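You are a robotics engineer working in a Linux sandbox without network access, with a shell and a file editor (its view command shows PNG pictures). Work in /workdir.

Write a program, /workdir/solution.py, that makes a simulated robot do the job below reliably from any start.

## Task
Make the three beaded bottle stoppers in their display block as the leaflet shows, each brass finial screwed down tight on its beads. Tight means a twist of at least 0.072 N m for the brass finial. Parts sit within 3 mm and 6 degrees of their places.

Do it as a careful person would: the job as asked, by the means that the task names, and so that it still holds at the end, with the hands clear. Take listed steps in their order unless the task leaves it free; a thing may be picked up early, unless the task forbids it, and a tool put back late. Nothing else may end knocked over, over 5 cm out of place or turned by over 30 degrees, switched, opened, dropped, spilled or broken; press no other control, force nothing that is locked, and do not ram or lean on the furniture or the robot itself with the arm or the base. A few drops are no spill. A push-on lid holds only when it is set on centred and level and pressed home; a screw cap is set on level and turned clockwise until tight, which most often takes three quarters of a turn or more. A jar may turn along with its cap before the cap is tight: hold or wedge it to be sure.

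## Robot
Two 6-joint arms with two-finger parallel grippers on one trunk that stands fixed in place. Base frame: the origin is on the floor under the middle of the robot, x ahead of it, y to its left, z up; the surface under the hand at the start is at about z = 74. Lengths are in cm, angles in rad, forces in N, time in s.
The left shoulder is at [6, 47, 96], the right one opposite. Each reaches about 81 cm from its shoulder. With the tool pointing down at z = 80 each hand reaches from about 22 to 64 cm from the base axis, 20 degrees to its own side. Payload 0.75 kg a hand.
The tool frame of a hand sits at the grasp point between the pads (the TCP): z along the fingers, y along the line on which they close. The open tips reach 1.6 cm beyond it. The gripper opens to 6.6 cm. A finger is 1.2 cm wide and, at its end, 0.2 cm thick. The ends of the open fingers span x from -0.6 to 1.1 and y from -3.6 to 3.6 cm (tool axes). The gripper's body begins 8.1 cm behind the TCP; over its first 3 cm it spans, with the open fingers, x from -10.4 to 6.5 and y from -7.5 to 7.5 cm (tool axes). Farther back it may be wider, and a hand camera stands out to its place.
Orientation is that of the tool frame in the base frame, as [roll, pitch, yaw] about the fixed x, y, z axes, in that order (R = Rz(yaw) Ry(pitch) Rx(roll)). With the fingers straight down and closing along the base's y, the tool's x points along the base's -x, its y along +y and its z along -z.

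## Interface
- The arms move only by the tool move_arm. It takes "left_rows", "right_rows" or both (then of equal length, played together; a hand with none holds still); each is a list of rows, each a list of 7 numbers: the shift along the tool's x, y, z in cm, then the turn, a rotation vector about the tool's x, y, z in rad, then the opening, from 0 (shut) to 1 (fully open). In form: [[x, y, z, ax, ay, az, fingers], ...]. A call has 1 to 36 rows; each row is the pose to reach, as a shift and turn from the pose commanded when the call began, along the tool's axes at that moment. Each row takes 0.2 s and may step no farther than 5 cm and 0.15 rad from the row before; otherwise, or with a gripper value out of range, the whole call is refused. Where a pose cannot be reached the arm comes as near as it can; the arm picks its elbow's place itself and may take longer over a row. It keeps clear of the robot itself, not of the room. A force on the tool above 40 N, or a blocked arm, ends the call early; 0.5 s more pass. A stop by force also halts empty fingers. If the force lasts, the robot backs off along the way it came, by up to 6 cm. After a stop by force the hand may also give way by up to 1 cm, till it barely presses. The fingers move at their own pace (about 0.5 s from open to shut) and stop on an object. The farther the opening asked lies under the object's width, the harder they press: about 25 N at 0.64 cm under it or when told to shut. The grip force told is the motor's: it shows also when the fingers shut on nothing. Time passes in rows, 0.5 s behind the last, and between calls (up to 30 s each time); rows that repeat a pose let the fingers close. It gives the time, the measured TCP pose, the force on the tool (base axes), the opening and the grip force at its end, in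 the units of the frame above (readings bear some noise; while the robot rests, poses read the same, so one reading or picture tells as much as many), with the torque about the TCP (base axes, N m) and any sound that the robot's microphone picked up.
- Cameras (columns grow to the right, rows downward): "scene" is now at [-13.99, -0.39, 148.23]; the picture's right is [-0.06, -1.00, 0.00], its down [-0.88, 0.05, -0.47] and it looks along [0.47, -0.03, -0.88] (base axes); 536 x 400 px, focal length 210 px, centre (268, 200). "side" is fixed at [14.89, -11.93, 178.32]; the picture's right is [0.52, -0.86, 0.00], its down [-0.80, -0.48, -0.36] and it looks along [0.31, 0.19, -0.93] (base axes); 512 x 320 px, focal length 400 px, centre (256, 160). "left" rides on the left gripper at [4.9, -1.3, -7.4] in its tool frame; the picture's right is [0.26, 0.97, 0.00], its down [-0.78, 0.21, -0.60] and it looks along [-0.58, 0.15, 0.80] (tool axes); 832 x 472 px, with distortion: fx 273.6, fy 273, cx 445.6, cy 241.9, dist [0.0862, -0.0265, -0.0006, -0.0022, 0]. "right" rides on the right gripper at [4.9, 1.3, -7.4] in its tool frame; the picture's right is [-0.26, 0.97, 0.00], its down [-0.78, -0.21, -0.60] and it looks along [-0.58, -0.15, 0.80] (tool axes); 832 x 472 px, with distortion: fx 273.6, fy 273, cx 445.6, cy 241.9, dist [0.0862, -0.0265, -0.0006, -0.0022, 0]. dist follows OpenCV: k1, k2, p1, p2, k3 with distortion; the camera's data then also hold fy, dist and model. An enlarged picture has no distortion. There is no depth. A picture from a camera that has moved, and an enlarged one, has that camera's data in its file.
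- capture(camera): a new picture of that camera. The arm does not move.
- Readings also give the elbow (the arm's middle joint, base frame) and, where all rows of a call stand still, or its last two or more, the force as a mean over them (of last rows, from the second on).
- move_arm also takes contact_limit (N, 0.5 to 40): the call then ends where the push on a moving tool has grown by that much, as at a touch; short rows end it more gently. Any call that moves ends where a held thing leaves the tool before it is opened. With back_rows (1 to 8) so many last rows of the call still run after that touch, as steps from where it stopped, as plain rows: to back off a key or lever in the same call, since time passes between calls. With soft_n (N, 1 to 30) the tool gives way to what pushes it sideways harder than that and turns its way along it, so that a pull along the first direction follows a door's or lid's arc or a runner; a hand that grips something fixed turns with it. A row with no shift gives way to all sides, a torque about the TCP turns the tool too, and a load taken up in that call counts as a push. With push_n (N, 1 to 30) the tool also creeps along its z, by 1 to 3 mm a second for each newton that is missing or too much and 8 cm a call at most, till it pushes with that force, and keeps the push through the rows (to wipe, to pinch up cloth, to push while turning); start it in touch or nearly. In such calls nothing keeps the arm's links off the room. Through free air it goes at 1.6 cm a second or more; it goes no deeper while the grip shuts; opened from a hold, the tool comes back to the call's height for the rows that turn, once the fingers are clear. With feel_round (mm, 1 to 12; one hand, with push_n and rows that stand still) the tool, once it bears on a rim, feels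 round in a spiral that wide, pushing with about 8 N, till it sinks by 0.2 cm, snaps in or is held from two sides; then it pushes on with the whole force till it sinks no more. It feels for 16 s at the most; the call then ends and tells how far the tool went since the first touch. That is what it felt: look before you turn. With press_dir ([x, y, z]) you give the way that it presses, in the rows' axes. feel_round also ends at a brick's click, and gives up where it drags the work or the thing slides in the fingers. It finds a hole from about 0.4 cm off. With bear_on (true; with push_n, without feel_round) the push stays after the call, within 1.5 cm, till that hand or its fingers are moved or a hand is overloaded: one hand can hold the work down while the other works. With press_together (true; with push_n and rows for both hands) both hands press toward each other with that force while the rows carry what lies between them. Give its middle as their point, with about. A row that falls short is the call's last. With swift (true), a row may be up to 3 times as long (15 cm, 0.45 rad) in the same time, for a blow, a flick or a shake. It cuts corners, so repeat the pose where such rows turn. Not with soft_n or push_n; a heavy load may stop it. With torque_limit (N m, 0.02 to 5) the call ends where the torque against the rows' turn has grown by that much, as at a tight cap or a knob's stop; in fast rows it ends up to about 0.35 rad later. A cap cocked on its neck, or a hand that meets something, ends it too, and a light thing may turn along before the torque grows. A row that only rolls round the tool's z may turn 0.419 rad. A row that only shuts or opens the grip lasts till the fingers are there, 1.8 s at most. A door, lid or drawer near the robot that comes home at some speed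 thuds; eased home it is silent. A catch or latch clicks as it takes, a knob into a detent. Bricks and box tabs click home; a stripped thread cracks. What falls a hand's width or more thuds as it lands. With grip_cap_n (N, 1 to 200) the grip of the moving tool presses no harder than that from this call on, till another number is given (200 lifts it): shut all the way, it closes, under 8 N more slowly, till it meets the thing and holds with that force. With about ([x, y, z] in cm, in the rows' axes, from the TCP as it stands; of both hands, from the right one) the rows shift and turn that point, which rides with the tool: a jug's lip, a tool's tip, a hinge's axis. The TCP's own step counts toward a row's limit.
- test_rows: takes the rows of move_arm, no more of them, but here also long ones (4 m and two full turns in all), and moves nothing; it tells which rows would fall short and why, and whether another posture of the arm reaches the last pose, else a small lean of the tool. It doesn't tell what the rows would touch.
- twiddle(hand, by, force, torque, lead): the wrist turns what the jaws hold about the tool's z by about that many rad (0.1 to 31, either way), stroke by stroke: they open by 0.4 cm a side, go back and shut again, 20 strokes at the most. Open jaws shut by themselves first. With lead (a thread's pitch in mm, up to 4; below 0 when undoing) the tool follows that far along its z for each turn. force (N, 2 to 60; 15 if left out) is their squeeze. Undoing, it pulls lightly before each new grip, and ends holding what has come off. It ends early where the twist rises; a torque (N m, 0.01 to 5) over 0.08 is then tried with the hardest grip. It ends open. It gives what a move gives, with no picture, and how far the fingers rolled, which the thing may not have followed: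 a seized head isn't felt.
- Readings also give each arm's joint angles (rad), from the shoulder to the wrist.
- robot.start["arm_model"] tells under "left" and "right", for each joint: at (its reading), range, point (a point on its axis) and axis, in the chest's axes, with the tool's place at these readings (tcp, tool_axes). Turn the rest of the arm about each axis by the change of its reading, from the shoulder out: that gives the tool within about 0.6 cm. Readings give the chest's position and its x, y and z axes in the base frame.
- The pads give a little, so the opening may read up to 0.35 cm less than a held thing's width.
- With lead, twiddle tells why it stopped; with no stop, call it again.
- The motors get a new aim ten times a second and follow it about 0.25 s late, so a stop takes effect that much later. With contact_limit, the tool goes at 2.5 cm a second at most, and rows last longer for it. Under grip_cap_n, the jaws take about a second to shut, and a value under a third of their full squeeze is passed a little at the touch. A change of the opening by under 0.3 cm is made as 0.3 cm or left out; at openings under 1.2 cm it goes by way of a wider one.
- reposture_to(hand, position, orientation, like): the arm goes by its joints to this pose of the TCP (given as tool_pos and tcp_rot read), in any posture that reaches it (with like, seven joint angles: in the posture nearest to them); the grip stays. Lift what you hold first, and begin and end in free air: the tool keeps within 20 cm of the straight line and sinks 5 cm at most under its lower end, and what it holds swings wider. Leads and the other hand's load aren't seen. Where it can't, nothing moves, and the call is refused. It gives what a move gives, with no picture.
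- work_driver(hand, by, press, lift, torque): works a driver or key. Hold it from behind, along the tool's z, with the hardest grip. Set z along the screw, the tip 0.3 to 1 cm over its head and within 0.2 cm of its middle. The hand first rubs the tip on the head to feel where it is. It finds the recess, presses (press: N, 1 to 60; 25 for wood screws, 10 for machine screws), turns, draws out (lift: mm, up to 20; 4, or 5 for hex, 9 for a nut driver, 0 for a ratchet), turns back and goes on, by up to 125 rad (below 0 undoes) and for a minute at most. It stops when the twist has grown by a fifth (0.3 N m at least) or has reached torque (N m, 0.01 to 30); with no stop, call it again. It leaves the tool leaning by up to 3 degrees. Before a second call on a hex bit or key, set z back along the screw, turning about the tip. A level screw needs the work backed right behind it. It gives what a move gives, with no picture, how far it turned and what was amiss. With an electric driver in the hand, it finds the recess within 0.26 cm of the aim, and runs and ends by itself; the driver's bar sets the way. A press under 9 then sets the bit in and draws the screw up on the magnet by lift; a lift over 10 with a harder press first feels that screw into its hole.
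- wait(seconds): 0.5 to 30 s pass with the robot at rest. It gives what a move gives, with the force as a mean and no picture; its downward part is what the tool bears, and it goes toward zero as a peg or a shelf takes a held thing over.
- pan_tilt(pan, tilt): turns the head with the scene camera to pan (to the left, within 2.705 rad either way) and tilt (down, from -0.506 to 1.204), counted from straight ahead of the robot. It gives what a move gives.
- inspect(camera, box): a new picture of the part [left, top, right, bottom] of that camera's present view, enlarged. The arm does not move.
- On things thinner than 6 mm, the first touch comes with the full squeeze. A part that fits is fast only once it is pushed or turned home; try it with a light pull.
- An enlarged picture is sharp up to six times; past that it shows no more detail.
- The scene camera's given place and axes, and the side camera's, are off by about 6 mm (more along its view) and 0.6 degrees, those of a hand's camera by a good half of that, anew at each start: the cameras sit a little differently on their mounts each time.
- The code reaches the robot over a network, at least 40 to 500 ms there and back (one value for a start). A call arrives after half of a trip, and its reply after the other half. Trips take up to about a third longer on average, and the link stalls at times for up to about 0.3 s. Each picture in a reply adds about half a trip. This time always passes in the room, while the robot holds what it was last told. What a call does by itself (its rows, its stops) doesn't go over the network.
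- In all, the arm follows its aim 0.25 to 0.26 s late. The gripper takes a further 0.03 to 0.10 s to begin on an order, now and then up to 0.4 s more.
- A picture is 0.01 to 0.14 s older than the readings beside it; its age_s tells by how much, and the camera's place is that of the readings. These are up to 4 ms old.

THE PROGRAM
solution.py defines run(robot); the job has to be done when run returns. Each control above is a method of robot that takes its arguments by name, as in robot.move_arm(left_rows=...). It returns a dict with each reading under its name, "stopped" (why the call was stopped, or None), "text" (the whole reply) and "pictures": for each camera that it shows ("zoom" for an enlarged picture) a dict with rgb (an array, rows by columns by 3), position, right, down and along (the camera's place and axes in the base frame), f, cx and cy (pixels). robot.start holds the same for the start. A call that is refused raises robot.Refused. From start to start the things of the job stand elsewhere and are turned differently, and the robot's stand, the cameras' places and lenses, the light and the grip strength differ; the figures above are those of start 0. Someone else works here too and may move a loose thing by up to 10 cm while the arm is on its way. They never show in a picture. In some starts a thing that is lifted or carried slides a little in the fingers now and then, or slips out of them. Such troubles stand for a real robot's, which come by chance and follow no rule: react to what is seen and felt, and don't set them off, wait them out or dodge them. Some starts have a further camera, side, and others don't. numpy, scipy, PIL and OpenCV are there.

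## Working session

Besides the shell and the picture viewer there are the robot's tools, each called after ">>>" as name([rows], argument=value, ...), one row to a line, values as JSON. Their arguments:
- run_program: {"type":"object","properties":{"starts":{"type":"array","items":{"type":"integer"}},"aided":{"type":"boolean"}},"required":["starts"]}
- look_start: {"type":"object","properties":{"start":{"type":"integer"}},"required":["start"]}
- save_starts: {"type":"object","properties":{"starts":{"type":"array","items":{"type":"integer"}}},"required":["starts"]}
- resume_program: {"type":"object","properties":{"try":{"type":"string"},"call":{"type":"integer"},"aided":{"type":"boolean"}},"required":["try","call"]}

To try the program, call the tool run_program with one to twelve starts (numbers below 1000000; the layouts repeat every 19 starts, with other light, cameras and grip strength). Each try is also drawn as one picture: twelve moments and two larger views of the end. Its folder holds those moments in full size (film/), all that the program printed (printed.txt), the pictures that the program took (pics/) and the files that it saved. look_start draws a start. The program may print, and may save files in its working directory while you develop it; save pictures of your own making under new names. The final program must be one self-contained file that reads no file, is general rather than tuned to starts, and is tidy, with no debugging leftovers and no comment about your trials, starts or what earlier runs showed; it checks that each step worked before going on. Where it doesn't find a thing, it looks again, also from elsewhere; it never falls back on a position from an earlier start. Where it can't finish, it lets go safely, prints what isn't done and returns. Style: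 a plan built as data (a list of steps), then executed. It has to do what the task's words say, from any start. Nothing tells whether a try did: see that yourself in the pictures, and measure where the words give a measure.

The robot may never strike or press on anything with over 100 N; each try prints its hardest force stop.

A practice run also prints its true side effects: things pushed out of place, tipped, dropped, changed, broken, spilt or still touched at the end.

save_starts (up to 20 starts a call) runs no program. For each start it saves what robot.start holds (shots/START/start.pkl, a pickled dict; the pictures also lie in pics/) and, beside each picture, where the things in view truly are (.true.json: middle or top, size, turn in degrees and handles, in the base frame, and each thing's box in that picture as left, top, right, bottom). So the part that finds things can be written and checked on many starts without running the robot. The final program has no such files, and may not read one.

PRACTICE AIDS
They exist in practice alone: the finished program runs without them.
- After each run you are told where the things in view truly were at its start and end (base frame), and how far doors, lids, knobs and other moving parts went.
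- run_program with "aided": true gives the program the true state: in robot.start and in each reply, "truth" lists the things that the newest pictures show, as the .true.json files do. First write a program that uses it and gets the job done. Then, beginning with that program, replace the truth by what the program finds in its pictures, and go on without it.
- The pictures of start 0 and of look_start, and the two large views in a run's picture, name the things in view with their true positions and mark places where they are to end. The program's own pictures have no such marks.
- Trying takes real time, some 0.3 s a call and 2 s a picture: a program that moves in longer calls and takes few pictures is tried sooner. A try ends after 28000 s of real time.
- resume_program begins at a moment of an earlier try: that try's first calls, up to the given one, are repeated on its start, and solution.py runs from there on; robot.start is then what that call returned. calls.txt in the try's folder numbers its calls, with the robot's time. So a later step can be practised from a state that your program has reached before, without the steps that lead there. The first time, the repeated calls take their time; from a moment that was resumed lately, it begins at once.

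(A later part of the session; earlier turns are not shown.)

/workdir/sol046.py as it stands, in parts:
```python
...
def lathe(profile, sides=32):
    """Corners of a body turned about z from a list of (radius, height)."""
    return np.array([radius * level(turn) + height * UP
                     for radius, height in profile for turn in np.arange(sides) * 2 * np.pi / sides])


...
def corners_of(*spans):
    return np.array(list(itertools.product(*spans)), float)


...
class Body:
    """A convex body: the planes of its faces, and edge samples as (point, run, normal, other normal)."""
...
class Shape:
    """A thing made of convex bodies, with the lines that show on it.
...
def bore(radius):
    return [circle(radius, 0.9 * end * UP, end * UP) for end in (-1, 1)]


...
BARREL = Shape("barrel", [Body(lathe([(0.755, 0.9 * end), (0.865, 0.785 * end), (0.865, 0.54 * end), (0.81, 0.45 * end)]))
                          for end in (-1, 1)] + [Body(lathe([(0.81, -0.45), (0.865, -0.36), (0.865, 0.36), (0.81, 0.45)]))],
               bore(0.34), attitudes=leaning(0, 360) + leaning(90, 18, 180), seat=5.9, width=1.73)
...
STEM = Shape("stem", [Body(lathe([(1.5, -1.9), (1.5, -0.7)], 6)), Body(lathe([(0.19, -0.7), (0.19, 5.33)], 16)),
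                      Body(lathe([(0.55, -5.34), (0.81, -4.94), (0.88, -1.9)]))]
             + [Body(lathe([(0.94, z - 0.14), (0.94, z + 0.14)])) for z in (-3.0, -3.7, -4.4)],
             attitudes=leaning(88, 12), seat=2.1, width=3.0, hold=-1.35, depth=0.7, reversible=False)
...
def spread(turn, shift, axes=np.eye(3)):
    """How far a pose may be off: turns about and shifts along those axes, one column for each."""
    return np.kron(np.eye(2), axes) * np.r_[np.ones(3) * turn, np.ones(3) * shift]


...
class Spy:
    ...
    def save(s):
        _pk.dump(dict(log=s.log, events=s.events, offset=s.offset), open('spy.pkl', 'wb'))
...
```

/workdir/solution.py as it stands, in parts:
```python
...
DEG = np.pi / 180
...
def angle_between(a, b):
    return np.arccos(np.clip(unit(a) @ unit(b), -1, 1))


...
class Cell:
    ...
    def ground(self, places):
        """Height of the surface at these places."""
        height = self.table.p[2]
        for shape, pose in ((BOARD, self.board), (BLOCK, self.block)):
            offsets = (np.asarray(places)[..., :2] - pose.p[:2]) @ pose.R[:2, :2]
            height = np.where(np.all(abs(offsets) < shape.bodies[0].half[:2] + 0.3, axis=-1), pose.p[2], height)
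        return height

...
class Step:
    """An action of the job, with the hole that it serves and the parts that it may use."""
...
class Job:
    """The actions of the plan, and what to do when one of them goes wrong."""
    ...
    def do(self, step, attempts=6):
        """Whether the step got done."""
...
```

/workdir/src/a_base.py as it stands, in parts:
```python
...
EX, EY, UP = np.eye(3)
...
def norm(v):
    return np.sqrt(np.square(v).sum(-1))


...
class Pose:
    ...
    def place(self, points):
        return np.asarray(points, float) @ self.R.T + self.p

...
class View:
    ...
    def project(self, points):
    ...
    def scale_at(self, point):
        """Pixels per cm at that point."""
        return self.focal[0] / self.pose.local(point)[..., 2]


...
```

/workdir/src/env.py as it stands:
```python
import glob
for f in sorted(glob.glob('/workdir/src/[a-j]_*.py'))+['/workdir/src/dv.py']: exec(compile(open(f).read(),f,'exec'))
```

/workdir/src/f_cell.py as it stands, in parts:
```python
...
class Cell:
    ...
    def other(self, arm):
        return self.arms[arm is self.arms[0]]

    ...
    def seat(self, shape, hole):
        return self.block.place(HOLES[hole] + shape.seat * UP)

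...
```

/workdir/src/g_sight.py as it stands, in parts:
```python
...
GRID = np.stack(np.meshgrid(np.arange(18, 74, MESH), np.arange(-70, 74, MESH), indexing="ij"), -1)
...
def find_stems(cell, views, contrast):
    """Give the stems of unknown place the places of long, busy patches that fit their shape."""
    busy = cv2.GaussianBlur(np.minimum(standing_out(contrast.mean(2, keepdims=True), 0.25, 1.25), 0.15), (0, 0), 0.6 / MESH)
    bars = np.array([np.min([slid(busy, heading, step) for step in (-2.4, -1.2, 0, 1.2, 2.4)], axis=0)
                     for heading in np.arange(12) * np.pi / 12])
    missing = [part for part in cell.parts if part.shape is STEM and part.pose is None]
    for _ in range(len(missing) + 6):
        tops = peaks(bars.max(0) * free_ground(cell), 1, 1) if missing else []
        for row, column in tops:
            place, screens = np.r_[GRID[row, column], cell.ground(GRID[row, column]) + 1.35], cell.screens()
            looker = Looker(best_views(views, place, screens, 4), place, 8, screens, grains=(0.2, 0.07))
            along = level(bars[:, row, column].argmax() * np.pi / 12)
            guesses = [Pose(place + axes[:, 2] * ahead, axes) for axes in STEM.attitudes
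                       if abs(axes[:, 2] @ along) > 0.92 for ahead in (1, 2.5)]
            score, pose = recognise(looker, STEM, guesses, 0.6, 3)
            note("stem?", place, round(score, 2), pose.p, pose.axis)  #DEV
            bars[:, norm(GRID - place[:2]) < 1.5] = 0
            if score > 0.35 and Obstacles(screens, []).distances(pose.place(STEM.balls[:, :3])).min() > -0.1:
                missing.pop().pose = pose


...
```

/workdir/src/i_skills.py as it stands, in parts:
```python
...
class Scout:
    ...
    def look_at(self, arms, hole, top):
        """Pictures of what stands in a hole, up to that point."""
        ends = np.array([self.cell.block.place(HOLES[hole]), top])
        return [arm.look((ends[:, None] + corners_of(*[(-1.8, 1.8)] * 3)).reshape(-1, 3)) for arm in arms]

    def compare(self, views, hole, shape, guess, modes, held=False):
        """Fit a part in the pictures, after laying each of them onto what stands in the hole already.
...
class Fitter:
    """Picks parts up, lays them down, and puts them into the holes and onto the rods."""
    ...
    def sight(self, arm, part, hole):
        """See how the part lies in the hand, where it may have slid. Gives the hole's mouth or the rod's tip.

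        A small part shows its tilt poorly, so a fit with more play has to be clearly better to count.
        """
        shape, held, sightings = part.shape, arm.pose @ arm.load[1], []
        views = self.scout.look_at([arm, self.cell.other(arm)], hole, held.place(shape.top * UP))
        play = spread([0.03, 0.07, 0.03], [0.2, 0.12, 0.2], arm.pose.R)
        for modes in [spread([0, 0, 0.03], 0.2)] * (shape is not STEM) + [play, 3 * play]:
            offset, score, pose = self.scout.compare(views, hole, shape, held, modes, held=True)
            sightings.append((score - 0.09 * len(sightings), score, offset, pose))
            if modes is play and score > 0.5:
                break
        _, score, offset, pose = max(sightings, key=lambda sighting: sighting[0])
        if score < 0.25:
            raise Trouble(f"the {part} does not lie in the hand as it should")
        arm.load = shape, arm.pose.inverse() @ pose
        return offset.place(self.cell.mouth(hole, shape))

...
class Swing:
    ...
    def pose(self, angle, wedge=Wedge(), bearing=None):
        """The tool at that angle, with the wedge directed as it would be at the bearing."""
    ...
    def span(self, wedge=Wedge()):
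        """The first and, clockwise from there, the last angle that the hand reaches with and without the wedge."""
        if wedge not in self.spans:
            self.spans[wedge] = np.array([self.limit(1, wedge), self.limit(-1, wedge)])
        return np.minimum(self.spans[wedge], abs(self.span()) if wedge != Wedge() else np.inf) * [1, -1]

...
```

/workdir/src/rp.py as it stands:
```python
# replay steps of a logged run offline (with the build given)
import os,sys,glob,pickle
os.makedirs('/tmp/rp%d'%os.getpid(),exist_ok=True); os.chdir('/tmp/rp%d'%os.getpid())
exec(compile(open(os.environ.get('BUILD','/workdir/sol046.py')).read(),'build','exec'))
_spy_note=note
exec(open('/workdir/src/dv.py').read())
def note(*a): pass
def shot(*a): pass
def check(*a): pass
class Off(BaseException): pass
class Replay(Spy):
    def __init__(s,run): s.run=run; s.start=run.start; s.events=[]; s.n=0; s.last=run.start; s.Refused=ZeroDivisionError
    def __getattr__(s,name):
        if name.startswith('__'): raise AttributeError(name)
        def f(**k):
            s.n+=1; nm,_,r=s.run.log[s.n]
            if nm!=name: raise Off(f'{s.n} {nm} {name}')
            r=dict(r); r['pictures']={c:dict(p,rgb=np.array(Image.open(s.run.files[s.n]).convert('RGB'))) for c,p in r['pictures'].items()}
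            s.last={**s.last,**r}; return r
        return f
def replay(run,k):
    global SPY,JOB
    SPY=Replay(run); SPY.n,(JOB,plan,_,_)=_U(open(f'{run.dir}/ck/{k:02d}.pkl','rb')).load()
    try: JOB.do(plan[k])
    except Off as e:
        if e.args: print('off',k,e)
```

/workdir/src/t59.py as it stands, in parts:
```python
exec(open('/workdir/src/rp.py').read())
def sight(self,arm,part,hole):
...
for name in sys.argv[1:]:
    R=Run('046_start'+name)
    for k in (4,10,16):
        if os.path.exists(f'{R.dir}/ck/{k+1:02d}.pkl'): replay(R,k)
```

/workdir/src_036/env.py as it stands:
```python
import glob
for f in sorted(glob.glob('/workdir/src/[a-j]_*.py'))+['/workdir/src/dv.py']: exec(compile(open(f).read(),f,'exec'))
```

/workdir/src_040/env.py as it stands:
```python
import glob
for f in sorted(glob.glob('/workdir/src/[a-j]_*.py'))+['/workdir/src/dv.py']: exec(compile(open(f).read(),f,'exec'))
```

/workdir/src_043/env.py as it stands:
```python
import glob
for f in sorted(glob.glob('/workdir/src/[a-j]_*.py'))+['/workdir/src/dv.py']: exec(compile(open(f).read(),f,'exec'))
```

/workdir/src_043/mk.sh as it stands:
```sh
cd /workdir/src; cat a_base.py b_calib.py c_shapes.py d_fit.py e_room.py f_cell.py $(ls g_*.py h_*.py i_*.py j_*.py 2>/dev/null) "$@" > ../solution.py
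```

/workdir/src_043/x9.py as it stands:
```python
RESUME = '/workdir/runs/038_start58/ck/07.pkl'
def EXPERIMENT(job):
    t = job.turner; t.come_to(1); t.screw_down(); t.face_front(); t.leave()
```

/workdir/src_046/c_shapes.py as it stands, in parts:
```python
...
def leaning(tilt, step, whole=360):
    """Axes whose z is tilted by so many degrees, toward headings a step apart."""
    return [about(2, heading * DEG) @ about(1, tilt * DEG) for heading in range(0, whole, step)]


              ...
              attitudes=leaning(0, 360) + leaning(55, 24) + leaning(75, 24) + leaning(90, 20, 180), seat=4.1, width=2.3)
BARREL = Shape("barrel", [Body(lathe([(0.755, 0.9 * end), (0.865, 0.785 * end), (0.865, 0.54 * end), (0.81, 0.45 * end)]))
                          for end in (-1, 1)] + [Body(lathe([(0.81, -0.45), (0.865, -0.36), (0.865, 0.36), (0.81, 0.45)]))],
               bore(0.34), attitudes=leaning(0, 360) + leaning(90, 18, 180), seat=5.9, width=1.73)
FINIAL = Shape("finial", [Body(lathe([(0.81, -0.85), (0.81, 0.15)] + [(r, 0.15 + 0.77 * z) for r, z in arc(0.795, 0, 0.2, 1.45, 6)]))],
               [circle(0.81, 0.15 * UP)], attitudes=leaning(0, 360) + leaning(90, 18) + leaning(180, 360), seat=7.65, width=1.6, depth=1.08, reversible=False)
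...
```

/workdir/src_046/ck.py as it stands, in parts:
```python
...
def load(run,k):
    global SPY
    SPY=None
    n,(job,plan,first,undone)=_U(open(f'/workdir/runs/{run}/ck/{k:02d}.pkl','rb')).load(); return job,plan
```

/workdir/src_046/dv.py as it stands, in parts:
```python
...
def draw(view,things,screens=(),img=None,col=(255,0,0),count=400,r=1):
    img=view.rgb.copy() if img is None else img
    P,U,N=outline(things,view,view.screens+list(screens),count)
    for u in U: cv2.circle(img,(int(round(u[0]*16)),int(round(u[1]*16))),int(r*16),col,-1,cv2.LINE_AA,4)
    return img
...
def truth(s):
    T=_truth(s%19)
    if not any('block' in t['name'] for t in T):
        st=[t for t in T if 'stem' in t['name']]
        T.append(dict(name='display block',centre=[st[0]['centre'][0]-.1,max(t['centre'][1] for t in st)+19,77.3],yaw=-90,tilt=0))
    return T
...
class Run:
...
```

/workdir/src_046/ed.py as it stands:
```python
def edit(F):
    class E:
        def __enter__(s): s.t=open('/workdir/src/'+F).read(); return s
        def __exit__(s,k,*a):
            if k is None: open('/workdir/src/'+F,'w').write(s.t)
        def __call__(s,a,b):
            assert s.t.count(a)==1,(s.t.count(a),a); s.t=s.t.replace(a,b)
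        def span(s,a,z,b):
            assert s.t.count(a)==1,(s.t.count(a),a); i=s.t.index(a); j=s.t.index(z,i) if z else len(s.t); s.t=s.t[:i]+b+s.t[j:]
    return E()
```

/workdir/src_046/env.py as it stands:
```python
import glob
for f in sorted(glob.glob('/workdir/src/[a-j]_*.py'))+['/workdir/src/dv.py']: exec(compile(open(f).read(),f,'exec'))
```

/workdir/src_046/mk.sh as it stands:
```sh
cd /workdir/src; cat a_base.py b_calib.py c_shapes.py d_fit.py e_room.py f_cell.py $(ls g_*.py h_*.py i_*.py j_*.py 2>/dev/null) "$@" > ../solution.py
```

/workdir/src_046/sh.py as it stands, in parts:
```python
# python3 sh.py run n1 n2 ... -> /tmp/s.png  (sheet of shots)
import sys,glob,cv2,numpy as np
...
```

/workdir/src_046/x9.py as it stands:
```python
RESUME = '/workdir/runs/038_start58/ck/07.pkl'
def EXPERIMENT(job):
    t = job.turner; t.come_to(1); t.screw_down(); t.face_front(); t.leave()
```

```bash
cd /workdir/src; sed -n 118,160p c_shapes.py; cat > t60.py <<'EOF'
exec(open('/workdir/src/rp.py').read())
ims=[]
def sight(self,arm,part,hole):
    shape,held=part.shape,arm.pose@arm.load[1]
    views=self.scout.look_at([arm,self.cell.other(arm)],hole,held.place(shape.top*UP))
    off,sc,p=self.scout.compare(views,hole,shape,held,spread([0,0,.03],.3),held=True)
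    for v in views:
        img=draw(v,[(shape,p)],count=600,r=.6); img=draw(v,v.screens,img=img,col=(0,255,0),count=1500,r=.5) if 0 else img
        for s,P in v.screens:
            for b in s.bodies:
                h=cv2.convexHull(v.project(P.place(b.corners)).astype(np.int32)); cv2.polylines(img,[h],True,(0,255,0),1)
        c=v.project(p.p).astype(int); r=int(2*v.scale_at(p.p)); img=np.pad(img,((r,r),(r,r),(0,0)))
        ims.append(cv2.resize(img[c[1]:c[1]+2*r,c[0]:c[0]+2*r],(420,420),interpolation=cv2.INTER_CUBIC))
    raise Off()
Fitter.sight=sight
for name,k in (('88',16),('88',10),('80',16)):
    R=Run('046_start'+name); replay(R,k)
Image.fromarray(np.vstack([np.hstack(ims[0::2]),np.hstack(ims[1::2])])).save('/tmp/s.png')
EOF
python3 t60.py
```

```text
FINGERS = [Shape("finger", [
    Body(np.r_[corners_of((-0.3, 0.7), (0, 0.2 * side), (1.6,)), corners_of((-2.8, 2.0), (0, 2.7 * side), (-4.8,))], 9),
    Body(np.r_[corners_of((0, 2.75), (0, 2.9 * side), (-6, -4.2)), corners_of((-2, 2.3), (0, 2.9 * side), (-8,))], 9)])
    for side in (-1, 1)]


def fingers_of(tool, opening):
    return [(finger, tool @ Pose(EY * side * opening / 2)) for finger, side in zip(FINGERS, (-1, 1))]


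def hidden(points, camera, things, swell):
    """Which of the points any of the things hides from a camera at that pose."""
    behind = np.zeros(len(points), bool)
    for shape, pose in things:
        eye, local = pose.local(camera.p), pose.local(points)
        for body in shape.bodies:
            behind |= body.hides(eye, local, swell)
    return behind


def outline(things, view, screens=(), count=120):
    """Evenly spread samples of the things' edges that show: points, pixels and normals in the picture."""
    edges = []
    for shape, pose in things:
        ahead = np.einsum("nsj,nj->ns", shape.edges[:, 2:], unit(pose.local(view.pose.p) - shape.edges[:, 0]))
        rim = ahead.prod(1) < 0
        edge = shape.edges[rim | (shape.sharp & (ahead.min(1) > 0.1))]
        edges.append(np.stack([pose.place(edge[:, 0]), edge[:, 1] @ pose.R.T], 1))
    points, runs = np.concatenate(edges).transpose(1, 0, 2)
    runs = view.project(points + runs / 2) - view.project(points - runs / 2)
    lengths = np.cumsum(norm(runs) * view.shows(points, 3))
    picks = np.searchsorted(lengths, (np.arange(count) + 0.5) / count * lengths[-1])
    picks = picks[view.shows(points[picks], 3)]
    picks = picks[~hidden(points[picks], view.pose, things, -0.02)]
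    picks = picks[~hidden(points[picks], view.pose, screens, 0.08)]
    return points[picks], view.project(points[picks]), unit(runs[picks, ::-1] * [1, -1])
```

View /tmp/s.png

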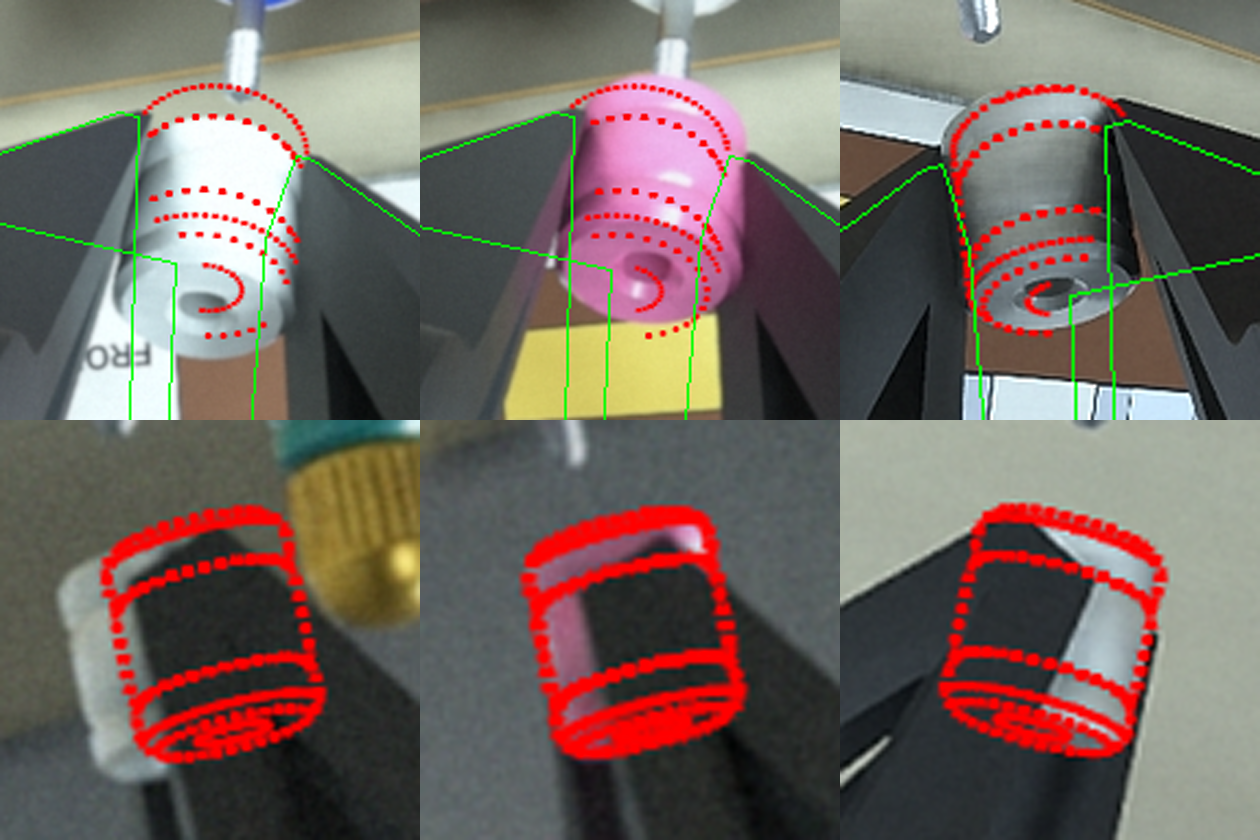

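```bash
cd /workdir/src; cat > t61.py <<'EOF'
exec(open('/workdir/src/rp.py').read())
PLAIN=Shape("barrel",[Body(lathe([(0.755,-.9),(0.865,-.785),(0.865,.785),(0.755,.9)]))],bore(0.34))
SLIM=[Shape("finger",[Body(np.r_[corners_of((-0.3,0.7),(0,0.2*side),(1.6,)),corners_of((-2.8,1.0),(0,),(-4.8,)),corners_of((-2.8,2.0),(0.6*side,2.7*side),(-4.8,))],9),
  Body(np.r_[corners_of((0,2.75),(0.8*side,2.9*side),(-6,-4.2)),corners_of((-2,2.3),(0.8*side,2.9*side),(-8,))],9)]) for side in (-1,1)]
ims=[]
def sight(self,arm,part,hole):
    n=SPY.n; shape,held=part.shape,arm.pose@arm.load[1]
    views=self.scout.look_at([arm,self.cell.other(arm)],hole,held.place(shape.top*UP)); o=[]
    T=[t for t in SPY.last.get('truth') or [] if shape.name in t['name']]
    t=min(T,key=lambda t:norm(np.array(t['centre'])-held.p),default=None)
    S=[t for t in SPY.last.get('truth') or [] if 'stem' in t['name']]
    s=min(S,key=lambda t:norm(np.array(t['centre'])-held.p),default=None)
    PLAIN.seat=BARREL.seat
    for sh,slim in ((shape,0),(PLAIN,0),(shape,1),(PLAIN,1)):
        if sh is PLAIN and shape is not BARREL: continue
        if slim: views[0].fingers=[(f,p) for f,(_,p) in zip(SLIM,views[0].fingers)]
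        off,sc,p=self.scout.compare(views,hole,sh,held,spread([0,0,.03],.25),held=True)
        o.append('%.2f %s'%(sc,(p.p-off.place(self.cell.seat(STEM,hole))-(np.array(t['centre'])-s['centre']))[:2] if t and s else ''))
    v=views[0]; img=draw(v,[(sh,p)],count=300,r=.6)
    for s,P in v.screens:
        for b in s.bodies:
            h=cv2.convexHull(v.project(P.place(b.corners)).astype(np.int32)); cv2.polylines(img,[h],True,(0,255,0),1)
    c=v.project(p.p).astype(int); r=int(3*v.scale_at(p.p)); img=np.pad(img,((r,r),(r,r),(0,0)))
    ims.append(cv2.resize(img[c[1]:c[1]+2*r,c[0]:c[0]+2*r],(320,320),interpolation=cv2.INTER_CUBIC))
    print(R.dir[-7:],n,shape.name,' | '.join(o),flush=True)
    raise Off()
Fitter.sight=sight
for name in sys.argv[2:]:
    R=Run('046_start'+name)
    for k in (4,10,16):
        if os.path.exists(f'{R.dir}/ck/{k+1:02d}.pkl'): replay(R,k)
Image.fromarray(np.vstack([np.hstack(ims[:4]),np.hstack(ims[4:8])])).save(sys.argv[1])
EOF
(python3 t61.py /tmp/s.png 88 90 94 78 > /tmp/t57a.txt 2>&1 &) ; python3 t61.py /tmp/s2.png 92 87 80 93 > /tmp/t57b.txt 2>&1 ; sleep 10; grep -hv "^put on\|^off" /tmp/t57a.txt /tmp/t57b.txt
```

```text
start88 269 barrel 0.39 [-0.06  0.17] | 0.63 [-0.02  0.  ] | 0.42 [-0.09  0.11] | 0.66 [-0.01  0.01]
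start88 566 barrel 0.35 [-0.03 -0.11] | 0.58 [-0.01  0.07] | 0.50 [0.01 0.06] | 0.64 [-0.    0.06]
start88 891 barrel 0.28 [-0.44  0.19] | 0.45 [0.01 0.07] | 0.27 [-0.44  0.18] | 0.48 [-0.02  0.03]
start90 167 barrel 0.64 [-0.08  0.06] | 0.67 [-0.08  0.05] | 0.65 [-0.08  0.07] | 0.71 [-0.08  0.07]
start90 841 barrel 0.49 [-0.01  0.03] | 0.63 [-0.02  0.03] | 0.47 [-0.01  0.03] | 0.61 [-0.03  0.02]
start94 153 barrel 0.49 [-0.1   0.02] | 0.58 [-0.11  0.02] | 0.46 [-0.13  0.02] | 0.57 [-0.06 -0.  ]
start94 444 barrel 0.41 [ 0.06 -0.04] | 0.52 [ 0.12 -0.06] | 0.40 [ 0.1  -0.06] | 0.53 [ 0.15 -0.1 ]
start94 734 barrel 0.47 [ 0.04 -0.12] | 0.62 [ 0.08 -0.08] | 0.49 [ 0.03 -0.15] | 0.56 [ 0.03 -0.16]
start78 266 barrel 0.61 [ 0.02 -0.11] | 0.62 [ 0.01 -0.1 ] | 0.57 [ 0.01 -0.11] | 0.59 [-0.   -0.11]
start78 599 barrel 0.60 [0.08 0.01] | 0.44 [ 0.03 -0.08] | 0.54 [0.   0.04] | 0.55 [0.05 0.  ]
start78 1102 barrel 0.52 [ 0.05 -0.07] | 0.65 [-0.01 -0.07] | 0.59 [ 0.09 -0.04] | 0.69 [ 0.04 -0.05]
start92 585 barrel 0.46 [0.1  0.05] | 0.61 [0.09 0.03] | 0.48 [0.1  0.04] | 0.66 [0.09 0.03]
start92 851 barrel 0.46 [-0.02  0.05] | 0.54 [-0.03  0.04] | 0.46 [-0.02  0.04] | 0.52 [0.01 0.04]
start87 158 barrel 0.55 [0.   0.07] | 0.60 [-0.01  0.08] | 0.56 [-0.01  0.04] | 0.62 [-0.02  0.04]
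start87 554 barrel 0.59 [-0.07 -0.02] | 0.69 [-0.04 -0.03] | 0.58 [-0.03 -0.03] | 0.70 [-0.01 -0.04]
start87 880 barrel 0.41 [-0.02 -0.03] | 0.45 [-0.06 -0.03] | 0.42 [-0.06 -0.01] | 0.44 [ 0.3  -0.21]
start80 173 barrel 0.64 [-0.12  0.02] | 0.70 [-0.12  0.02] | 0.63 [-0.11  0.03] | 0.71 [-0.12  0.03]
start80 472 barrel 0.51 [-0.01  0.  ] | 0.53 [-0.02 -0.01] | 0.56 [0.04 0.  ] | 0.58 [0.1  0.03]
start80 789 barrel 0.49 [-0.1   0.21] | 0.55 [-0.11  0.23] | 0.46 [-0.08  0.2 ] | 0.45 [-0.01  0.2 ]
start93 158 barrel 0.64 [-0.07  0.01] | 0.62 [-0.1   0.01] | 0.65 [-0.08  0.02] | 0.68 [-0.11  0.01]
start93 575 barrel 0.47 [-0.14  0.07] | 0.56 [-0.12  0.07] | 0.42 [-0.12  0.08] | 0.55 [-0.11  0.07]
start93 880 barrel 0.40 [-0.04  0.14] | 0.53 [0.02 0.03] | 0.49 [0.03 0.04] | 0.54 [-0.02 -0.04]
```

View /tmp/s.png

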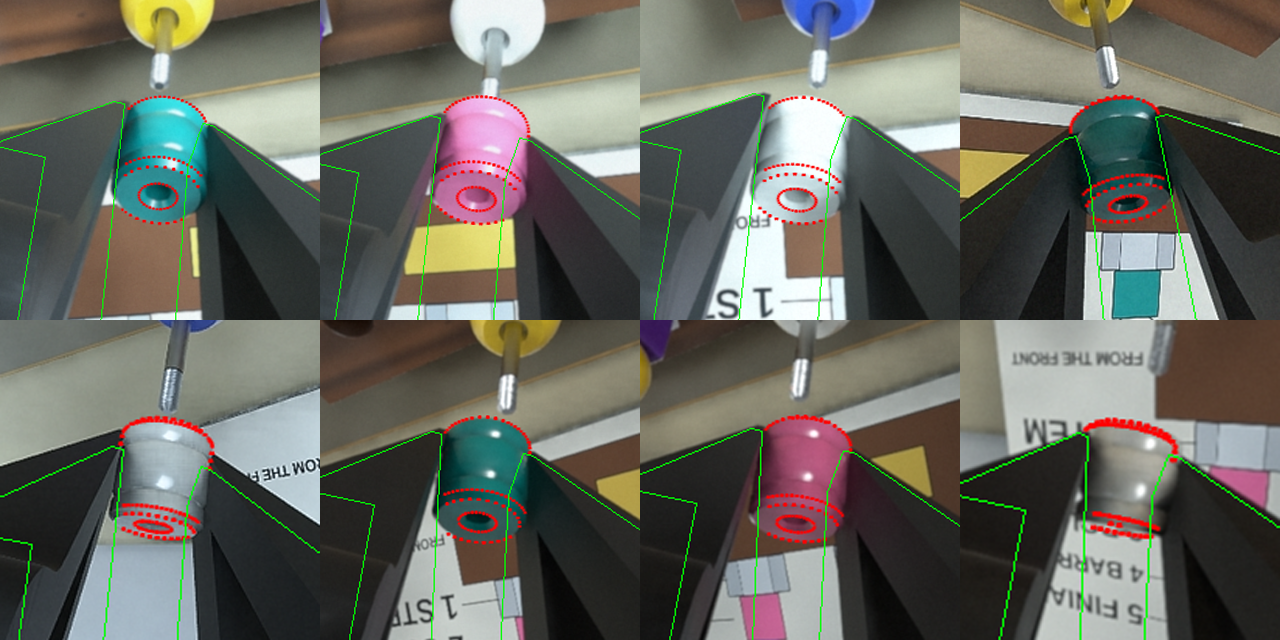

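```bash
cd /workdir/src; cat > /tmp/e1.py <<'EOF'
exec(open('/workdir/src/ed.py').read())
with edit('c_shapes.py') as e:
    e.span('BARREL = Shape(','FINIAL = Shape(','''BARREL = Shape("barrel", [Body(lathe([(0.755, -0.9), (0.865, -0.785), (0.865, 0.785), (0.755, 0.9)]))], bore(0.34),
               attitudes=leaning(0, 360) + leaning(90, 18, 180), seat=5.9, width=1.73)
''')
with edit('i_skills.py') as e:
    e('''[spread([0, 0, 0.03], 0.2)] *''','''[spread([0, 0, 0.03], 0.25)] *''')
    e('''        _, score, offset, pose = max(sightings, key=lambda sighting: sighting[0])
        if score < 0.25:''','''        merit, offset, pose = max(sightings, key=lambda sighting: sighting[0])
        if merit < 0.2:''')
    e('''(score - 0.09 * len(sightings), score, offset, pose)''','''(score - 0.09 * len(sightings), offset, pose)''')
EOF
python3 /tmp/e1.py; sh mk.sh spy.py; cp ../solution.py /workdir/sol047.py; cat > t62.py <<'EOF'
exec(open('/workdir/src/rp.py').read())
for name in sys.argv[1:]:
    R=Run(name); SPY=Replay(R); t0=time.time()
    try:
        JOB=Job(SPY); JOB.do(Step('look_round'),attempts=1)
    except Off as e: print(name,'off',e); continue
    T=truth(R.seed); o=[]
    for p in JOB.cell.parts:
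        C=[t for t in T if p.shape.name in t['name'] and (p.shape in (STEM,FINIAL) or p.colour in t['name'])]
        if p.pose is None: o.append(f'{p}: none'); continue
        if not C: continue
        t=min(C,key=lambda t:norm(np.array(t['centre'])-p.pose.p)); d=norm(np.array(t['centre'])-p.pose.p)
        tilt=angle_between(p.pose.axis,UP)/DEG
        if d>.8 or (p.shape in(BARREL,FINIAL) and abs(min(tilt,180-tilt)-min(t['tilt'],180-t['tilt']))>20): o.append(f"{p}: {d:.1f} tilt {tilt:.0f}/{t['tilt']}")
    print(name,'%.0fs'%(time.time()-t0),o,flush=True)
EOF
export BUILD=/workdir/sol047.py; (python3 t62.py 046_start78 046_start80 046_start81 046_start86 046_start87 046_start88 > /tmp/t57a.txt 2>&1 &) ; python3 t62.py 046_start89 046_start90 046_start91 046_start92 046_start93 046_start94 > /tmp/t57b.txt 2>&1 ; sleep 20; cat /tmp/t57a.txt /tmp/t57b.txt
```

```text
Traceback (most recent call last):
  File "/workdir/src/t62.py", line 5, in <module>
    JOB=Job(SPY); JOB.do(Step('look_round'),attempts=1)
  File "build", line 2101, in __init__
  File "build", line 953, in __init__
  File "build", line 763, in __init__
  File "build", line 241, in __init__
KeyError: 'rgb'
Traceback (most recent call last):
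  File "/workdir/src/t62.py", line 5, in <module>
    JOB=Job(SPY); JOB.do(Step('look_round'),attempts=1)
  File "build", line 2101, in __init__
  File "build", line 953, in __init__
  File "build", line 763, in __init__
  File "build", line 241, in __init__
KeyError: 'rgb'
```

```bash
cd /workdir/src; sed -i "s/s.run=run; s.start=run.start;/s.run=run; s.start=dict(run.start,pictures={c:dict(p,rgb=np.zeros((472,832,3),np.uint8)) for c,p in run.start['pictures'].items()});/" rp.py
export BUILD=/workdir/sol047.py; (python3 t62.py 046_start78 046_start80 046_start81 046_start86 046_start87 046_start88 > /tmp/t57a.txt 2>&1 &) ; python3 t62.py 046_start89 046_start90 046_start91 046_start92 046_start93 046_start94 > /tmp/t57b.txt 2>&1 ; sleep 20; cat /tmp/t57a.txt /tmp/t57b.txt
```

```text
046_start78 93s ['steel stem: none']
046_start80 83s []
046_start81 79s ['purple cube: 0.8 tilt 0/0', 'yellow round: 0.8 tilt 0/0', 'pink barrel: 0.8 tilt 0/0', 'steel stem: 0.9 tilt 90/90', 'brass finial: 0.8 tilt 0/0', 'steel stem: 0.9 tilt 90/90', 'brass finial: 0.9 tilt 0/0', 'steel stem: 0.9 tilt 90/90', 'brass finial: 1.1 tilt 0/0']
046_start86 81s []
046_start87 92s []
046_start88 88s ['steel stem: none', 'steel stem: none']
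046_start89 94s ['purple cube: 0.8 tilt 0/0', 'blue round: 0.9 tilt 0/0', 'steel stem: 0.9 tilt 90/90', 'steel stem: 0.8 tilt 90/90']
046_start90 81s []
046_start91 83s []
046_start92 96s ['steel stem: none']
046_start93 92s []
046_start94 69s ['steel stem: 0.8 tilt 90/90']
```

```bash
cd /workdir/runs; for s in 78 88 92; do echo "## $s"; awk '1; /STEP 1 /{exit}' 046_start$s/log.txt | grep -E "stem" | cut -c1-150; done; cd /workdir/src; python3 - <<'EOF'
exec(open('/workdir/src/env.py').read())
for s in (78,88,92):
    print(s,[(t['centre'],t['yaw']) for t in truth(s) if 'stem' in t['name']])
EOF
```

```text
## 78
  84  111.9 stem? [ 54.75 -29.75  76.37] 0.64 [ 57.01 -29.69  76.19] [ 1.   -0.01  0.01]
  84  111.9 stem? [ 55.75 -35.    76.37] 0.59 [ 56.97 -35.93  76.14] [ 1. -0.  0.]
  84  111.9 stem? [ 54.25 -17.5   76.37] 0.2 [ 55.31 -14.74  76.46] [0.52 0.84 0.17]
  84  111.9 stem? [ 58.25 -15.25  80.57] 0.13 [ 55.95 -15.84  80.62] [-0.97 -0.23  0.04]
  84  111.9 stem? [ 54.75 -15.5   80.57] 0.15 [ 52.27 -15.13  80.77] [-0.99  0.14  0.03]
  84  111.9 stem? [56.    3.75 80.57] 0.15 [56.11  1.45 80.7 ] [ 0.1  -0.99  0.05]
  84  111.9 stem? [ 56.   -14.25  80.57] 0.2 [ 56.48 -11.49  80.66] [0.24 0.97 0.11]
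  84  111.9 stem? [54.75  5.5  80.57] 0.17 [56.65  3.63 80.67] [ 0.38 -0.92  0.07]
  84  111.9 stem? [ 55.75 -16.75  76.37] 0.17 [ 56.62 -15.84  76.55] [0.78 0.58 0.23]
  84  111.9    steel stem None
  84  111.9    steel stem (array([ 56.97, -35.93,  76.14]), array([ 1., -0.,  0.]))
  84  111.9    steel stem (array([ 57.01, -29.69,  76.19]), array([ 1.  , -0.01,  0.01]))
 166  255.2 stem? [ 55.75 -35.25  76.37] 0.65 [ 57.01 -35.92  76.13] [ 1.   -0.    0.01]
 166  255.2 stem? [ 54.5  -29.25  76.37] 0.64 [ 56.98 -29.73  76.23] [ 1. -0. -0.]
 166  255.2 stem? [ 54.25 -17.5   76.37] 0.19 [ 57.04 -16.47  76.41] [0.88 0.44 0.2 ]
 166  255.2 stem? [ 55.   -15.    80.56] 0.17 [ 56.07 -12.84  80.72] [0.32 0.94 0.12]
 166  255.2 stem? [55.75  6.5  80.56] 0.11 [56.6   7.01 80.61] [0.9  0.43 0.04]
 166  255.2 stem? [ 56.   -13.    80.56] 0.21 [ 57.15 -10.5   80.63] [ 0.14  0.99 -0.03]
 166  255.2 stem? [55.5   5.   80.56] 0.16 [56.35  2.82 80.7 ] [ 0.35 -0.94 -0.02]
 166  255.2 stem? [ 57.25 -35.    76.37] 0.43 [ 56.93 -35.75  76.27] [ 1. -0. -0.]
 166  255.2 TROUBLE make room there is no way to move the steel stem 
 178  305.2 stem? [ 54.5  -17.75  76.37] 0.16 [ 55.38 -15.28  76.53] [0.44 0.89 0.08]
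 178  305.2 stem? [ 56.   -14.75  80.56] 0.15 [ 56.18 -12.16  80.56] [0.09 1.   0.04]
 178  305.2 stem? [ 56.   -13.25  80.56] 0.21 [ 57.31 -10.89  80.65] [0.16 0.99 0.02]
 178  305.2 stem? [ 54.   -23.5   76.37] 0.6 [ 57.05 -23.47  76.2 ] [ 1.   -0.01  0.  ]
 178  305.2 ==== STEP 1 put on the steel stem (middle stopper) cpu 147
## 88
  84  121.8 stem? [43.75 61.25 75.44] 0.22 [44.77 61.1  75.5 ] [ 0.97 -0.23  0.04]
  84  121.8 stem? [50.5  10.   80.84] 0.11 [51.38  9.77 80.78] [ 0.98 -0.21  0.  ]
  84  121.8 stem? [52.    9.75 80.84] 0.14 [51.12  9.59 80.77] [-1.   -0.01  0.03]
  84  121.8 stem? [50.   30.75 80.84] 0.15 [51.83 28.9  81.02] [ 0.43 -0.9   0.06]
  84  121.8 stem? [51.   29.   80.84] 0.17 [52.21 26.92 80.94] [ 0.21 -0.98  0.06]
  84  121.8 stem? [ 50.   -11.25  76.64] 0.51 [ 51.98 -10.55  76.69] [ 1.   -0.    0.01]
  84  121.8 stem? [42.25 61.5  75.44] 0.22 [44.74 61.08 75.54] [ 0.98 -0.19 -0.04]
  84  121.8 stem? [53.5  10.   80.84] 0.11 [51.12  9.95 80.81] [-1.    0.01  0.02]
  84  121.8 stem? [55.   29.25 80.84] 0.17 [54.24 26.75 80.94] [-0.17 -0.98 -0.03]
  84  121.8    steel stem None
  84  121.8    steel stem None
  84  121.8    steel stem (array([ 51.98, -10.55,  76.69]), array([ 1.  , -0.  ,  0.01]))
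 177  298.1 stem? [44.   61.25 75.44] 0.23 [45.35 61.08 75.49] [ 0.97 -0.23  0.01]
 177  298.1 stem? [42.5  62.   75.44] 0.23 [39.94 61.18 75.48] [-0.98 -0.2  -0.05]
 177  298.1 stem? [41.5  60.75 76.64] 0.2 [39.87 60.7  76.44] [-0.98 -0.21  0.02]
 177  298.1 stem? [50.75 12.75 80.84] 0.17 [51.13 15.21 80.87] [0.08 1.   0.04]
 177  298.1 stem? [45.5  61.75 75.44] 0.22 [45.38 61.1  75.52] [ 0.98 -0.22  0.02]
 177  298.1 stem? [49.75 -5.   76.64] 0.49 [52.03 -4.33 76.67] [ 1.   -0.01  0.01]
 177  298.1 stem? [49.25  1.75 76.64] 0.48 [52.06  1.8  76.71] [ 1.   -0.01  0.02]
 177  298.1 stem? [ 49.5  -11.25  76.64] 0.55 [ 51.98 -10.55  76.66] [ 1.   -0.01  0.01]
 177  298.1 ==== STEP 1 put on the steel stem (middle stopper) cpu 146
## 92
  84  109.5 stem? [ 49.5  -30.5   76.32] 0.45 [ 52.14 -29.96  76.26] [1.   0.01 0.  ]
  84  109.5 stem? [50.75 -9.75 80.52] 0.15 [49.85 -9.65 80.44] [-1.   -0.07  0.04]
  84  109.5 stem? [53.25 -9.75 80.52] 0.14 [50.99 -9.56 80.48] [-1.   -0.07  0.04]
  84  109.5 stem? [ 49.25 -17.75  76.32] 0.49 [ 52.01 -17.57  76.27] [1. 0. 0.]
  84  109.5 stem? [50.5   9.75 80.52] 0.17 [51.13  7.15 80.52] [-0.27 -0.96 -0.03]
  84  109.5 stem? [50.25 -8.25 80.52] 0.16 [51.28 -5.42 80.75] [-0.09  1.    0.01]
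  84  109.5 stem? [49.25 11.5  80.52] 0.13 [50.63  9.31 80.57] [ 0.51 -0.86  0.06]
  84  109.5 stem? [50.25 -6.75 80.52] 0.14 [50.95 -4.11 80.6 ] [0.04 1.   0.04]
  84  109.5 stem? [51.75 -7.5  80.52] 0.17 [51.9  -6.36 80.55] [0.1  0.99 0.01]
  84  109.5    steel stem None
  84  109.5    steel stem (array([ 52.01, -17.57,  76.27]), array([1., 0., 0.]))
  84  109.5    steel stem (array([ 52.14, -29.96,  76.26]), array([1.  , 0.01, 0.  ]))
 166  251.9 stem? [ 49.5  -30.5   76.32] 0.42 [ 52.   -30.01  76.32] [ 1.   -0.   -0.02]
 166  251.9 stem? [50.5  -9.5  80.57] 0.14 [48.   -9.54 80.77] [-0.99 -0.03  0.1 ]
 166  251.9 stem? [52.   -9.75 80.57] 0.14 [49.56 -9.58 80.63] [-1.   -0.02  0.01]
 166  251.9 stem? [ 49.   -17.75  76.32] 0.52 [ 52.01 -17.56  76.29] [ 1.   -0.    0.01]
 166  251.9 stem? [49.75  8.25 80.57] 0.16 [47.26  7.66 80.62] [-0.96 -0.26  0.02]
 166  251.9 stem? [50.25 11.   80.57] 0.16 [49.93  8.57 80.63] [-0.15 -0.99  0.04]
 166  251.9 stem? [50.5  -7.   80.57] 0.19 [51.39 -4.64 80.58] [0.34 0.94 0.03]
 166  251.9 stem? [ 49.   -24.    76.32] 0.45 [ 52.07 -23.76  76.32] [1.   0.   0.02]
 166  251.9 ==== STEP 1 put on the steel stem (middle stopper) cpu 151
78 [([57.1, -23.0, 76.5], -90.0), ([57.1, -29.2, 76.5], -90.0), ([57.1, -35.4, 76.5], -90.0)]
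88 [([52.1, -10.4, 76.5], -90.0), ([52.1, -4.2, 76.5], -90.0), ([52.1, 2.0, 76.5], -90.0)]
92 [([52.1, -18.0, 76.5], -90.0), ([52.1, -24.2, 76.5], -90.0), ([52.1, -30.4, 76.5], -90.0)]
```

```bash
cd /workdir/src; cat > /tmp/e1.py <<'EOF'
exec(open('/workdir/src/ed.py').read())
with edit('g_sight.py') as e:
    e('''    missing = [part for part in cell.parts if part.shape is STEM and part.pose is None]
    for _ in range(len(missing) + 6):''','''    bars *= np.where(cell.ground(GRID) == cell.board.p[2], 1, 0.5)
    missing = [part for part in cell.parts if part.shape is STEM and part.pose is None]
    for _ in range(len(missing) + 8):''')
EOF
python3 /tmp/e1.py; sh mk.sh spy.py; cp ../solution.py /workdir/sol047.py; sed -i 's/^for name in/def note(*a):\n    if a[0]=="stem?": print(*a[:3])\nfor name in/' t62.py
export BUILD=/workdir/sol047.py; (python3 t62.py 046_start78 046_start92 > /tmp/t57a.txt 2>&1 &) ; python3 t62.py 046_start88 046_start87 > /tmp/t57b.txt 2>&1 ; sleep 10; cat /tmp/t57a.txt /tmp/t57b.txt
```

```text
stem? [ 54.75 -29.75  76.37] 0.64
stem? [ 55.75 -35.    76.37] 0.59
stem? [ 54.25 -17.5   76.37] 0.2
stem? [ 55.75 -16.75  76.37] 0.17
stem? [ 54.5  -23.75  76.37] 0.66
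046_start78 89s []
stem? [ 49.5  -30.5   76.32] 0.45
stem? [ 49.25 -17.75  76.32] 0.49
stem? [ 49.25 -24.    76.32] 0.44
046_start92 84s []
stem? [43.75 61.   76.64] 0.2
stem? [ 50.   -11.25  76.64] 0.51
stem? [45.25 61.   76.64] 0.17
stem? [42.   60.75 76.64] 0.2
stem? [49.75 -5.   76.64] 0.48
stem? [49.25  1.75 76.64] 0.46
046_start88 88s []
stem? [ 49.   -29.75  76.35] 0.55
stem? [ 49.25 -17.75  76.35] 0.61
stem? [ 49.75 -23.75  76.35] 0.59
046_start87 92s []
```

```bash
cd /workdir/src; (timeout 560 python3 t15.py 0 1 2 3 4 5 6 7 8 9 > /tmp/t57a.txt 2>&1 &) ; timeout 560 python3 t15.py 10 11 12 13 14 15 16 17 18 > /tmp/t57b.txt 2>&1 ; sleep 15; cat /tmp/t57a.txt /tmp/t57b.txt | grep -E "cost|NONE|Error|stem" | cut -c1-150
```

```text
10 [52.  1.] cost 14.6 moves 15 time 36
  steel stem h0 [ 52. -24.] 2.2 R(0,-20) >(30,70)
11 [52.  1.] cost 14.5 moves 15 time 27
  steel stem h0 [ 52. -24.] 2.2 R(0,-20) >(30,70)
12 [52. 21.] cost 26.4 moves 18 time 52
  steel stem h1 [52. -4.] 3.6 R(0,30) >@37,12(60,30) L(60,-25) >(-30,65)
  steel stem h0 [ 52. -10.] 3.7 R(0,30) >@37,12(60,30) L(60,-20) >(-30,70)
  steel stem h2 [52.  2.] 3.8 L(0,40) >@37,26(-45,40) L(-45,-20) >(-15,70)
  NONE pink cube h2 [60.6 17.  76.1]
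13 [57. -4.] cost 21.2 moves 18 time 37
  steel stem h1 [ 57. -35.] 1.8 R(0,-20) >(45,70)
  steel stem h0 [ 57. -23.] 3.7 R(0,25) >@42,10(60,25) L(60,-20) >(-45,70)
14 [47. -4.] cost 15.6 moves 16 time 39
15 [57. -4.] cost 23.5 moves 19 time 38
  steel stem h0 [ 57. -29.] 3.9 R(0,10) >@42,-28(30,10) R(30,-35) >(15,55)
  steel stem h2 [ 57. -23.] 3.7 R(0,15) >@42,-12(45,15) R(45,-20) >(15,70)
16 [52.  1.] cost 14.8 moves 15 time 30
  steel stem h0 [ 52. -24.] 2.2 R(0,-20) >(30,70)
17 [52.  1.] cost 18.7 moves 16 time 67
  steel stem h0 [ 52. -24.] 2.2 R(0,-20) >(30,70)
18 [52.  1.] cost 17.8 moves 16 time 49
  steel stem h0 [ 52. -24.] 2.2 R(0,-20) >(30,70)
```

```bash
sleep 45; cat /tmp/t57a.txt | grep -E "cost|NONE|Error|stem" | cut -c1-150
```

```text
(no output)
```

```bash
sleep 60; cat /tmp/t57a.txt | grep -E "cost|NONE|Error|stem" | cut -c1-150; pgrep -af t15
```

```text
0 [52.  1.] cost 26.0 moves 17 time 60
  steel stem h0 [ 52. -24.] 2.2 R(0,-20) >(30,70)
1 [52. 11.] cost 27.0 moves 18 time 60
  steel stem h1 [ 52. -20.] 2.3 R(0,-20) >(45,70)
  steel stem h0 [52. -8.] 3.7 R(0,25) >@37,4(60,25) L(60,-20) >(-30,70)
  steel stem h2 [ 52. -14.] 3.8 R(0,15) >@37,-12(45,15) R(45,-15) >(45,75)
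2 [57. -4.] cost 18.5 moves 17 time 36
  steel stem h0 [ 57. -29.] 3.9 R(0,10) >@42,-26(30,10) R(30,-35) >(15,55)
  steel stem h2 [ 57. -23.] 3.6 R(0,15) >@42,-12(45,15) R(45,-20) >(30,70)
3 [52.  1.] cost 14.1 moves 14 time 37
  steel stem h0 [ 52. -24.] 2.2 R(0,-20) >(30,70)
  NONE pink barrel h0 [59.9  5.6 76.1]
4 [52. -4.] cost 15.5 moves 15 time 33
  steel stem h0 [ 52. -23.] 2.2 R(0,-20) >(30,70)
5 [52.  1.] cost 19.8 moves 15 time 31
  steel stem h0 [ 52. -24.] 2.2 R(0,-20) >(30,70)
6 [57. -4.] cost 23.5 moves 17 time 51
  steel stem h1 [ 57. -35.] 1.8 R(0,-20) >(45,70)
  steel stem h0 [ 57. -29.] 1.9 R(0,-15) >(15,75)
  steel stem h2 [ 57. -23.] 3.6 R(0,15) >@42,-12(45,15) R(45,-20) >(30,70)
7 [52.  1.] cost 18.4 moves 16 time 50
  steel stem h0 [ 52. -24.] 2.2 R(0,-20) >(30,70)
8 [52.  1.] cost 18.0 moves 15 time 47
  steel stem h0 [ 52. -24.] 2.2 R(0,-20) >(30,70)
  NONE pink cube h2 [60.3 -7.1 76.1]
9 [47. -4.] cost 19.3 moves 17 time 54
```

```bash
cd /workdir/src; sh mk.sh spy.py x9.py; python3 -m pyflakes ../solution.py 2>&1 | head; python3 -c "
import ast;ast.parse(open('/workdir/solution.py').read())"
```

```text
python3.13: No module named pyflakes
```

>>> resume_program(try="038_start58", call=358, aided=true)

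```text
start 58: the program ran to its end; ended at 819 s after 62 calls; force stops 0; side effects: none; picture: runs/047_start58/film.png
truly, at the start (base frame, cm): stopper stem middle [52.1, -8.0, 76.5], turned -90.0 degrees; teal cube bead middle [55.6, 47.0, 76.1], turned 34.0 degrees; white round bead middle [43.2, 46.3, 76.1], turned -75.0 degrees; pink barrel bead middle [35.1, 13.1, 76.1], turned -33.0 degrees; stopper stem middle [52.1, -14.2, 76.5], turned -90.0 degrees; purple cube bead middle [51.5, 27.2, 76.1], turned -86.0 degrees; yellow round bead middle [59.0, 10.7, 76.1], turned -2.0 degrees; teal barrel bead middle [48.5, 46.5, 76.1], turned -120.0 degrees; stopper stem middle [52.1, -20.4, 76.5], turned -90.0 degrees; pink cube bead middle [60.4, 30.2, 76.1], turned 26.0 degrees; blue round bead middle [28.6, 53.3, 75.1], turned 125.0 degrees; white barrel bead middle [50.4, 33.8, 76.1], turned 13.0 degrees; brass finial middle [54.1, -25.9, 76.1], turned 45.0 degrees; brass finial middle [41.4, 6.2, 76.1], turned 14.0 degrees; brass finial middle [29.6, 12.0, 76.1], turned 93.0 degrees; beige project board middle [45.5, 11.0, 75.1], turned -90.0 degrees
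truly, at the end (base frame, cm): stopper stem middle [52.1, -8.0, 76.5], turned -90.0 degrees; teal cube bead middle [55.6, 47.0, 76.1], turned 34.0 degrees; white round bead middle [43.2, 46.3, 76.1], turned -76.0 degrees; pink barrel bead middle [35.1, 13.1, 76.1], turned -33.0 degrees; stopper stem middle [52.1, -14.2, 76.5], turned -90.0 degrees; purple cube bead middle [52.1, 11.0, 81.7], turned 89.0 degrees; yellow round bead middle [52.1, 11.0, 83.5], turned 179.0 degrees; teal barrel bead middle [52.1, 11.0, 85.3], turned 149.0 degrees; stopper stem middle [52.1, 11.0, 81.5], turned -177.0 degrees; pink cube bead middle [60.4, 30.2, 76.1], turned 25.0 degrees; blue round bead middle [28.6, 53.3, 75.1], turned 125.0 degrees; white barrel bead middle [50.4, 33.8, 76.1], turned 13.0 degrees; brass finial middle [54.1, -25.9, 76.1], turned 45.0 degrees; brass finial middle [52.1, 11.0, 87.0], turned -132.0 degrees; brass finial middle [29.6, 12.0, 76.1], turned 93.0 degrees; display block middle [52.2, 10.9, 77.3], turned -90.0 degrees
```

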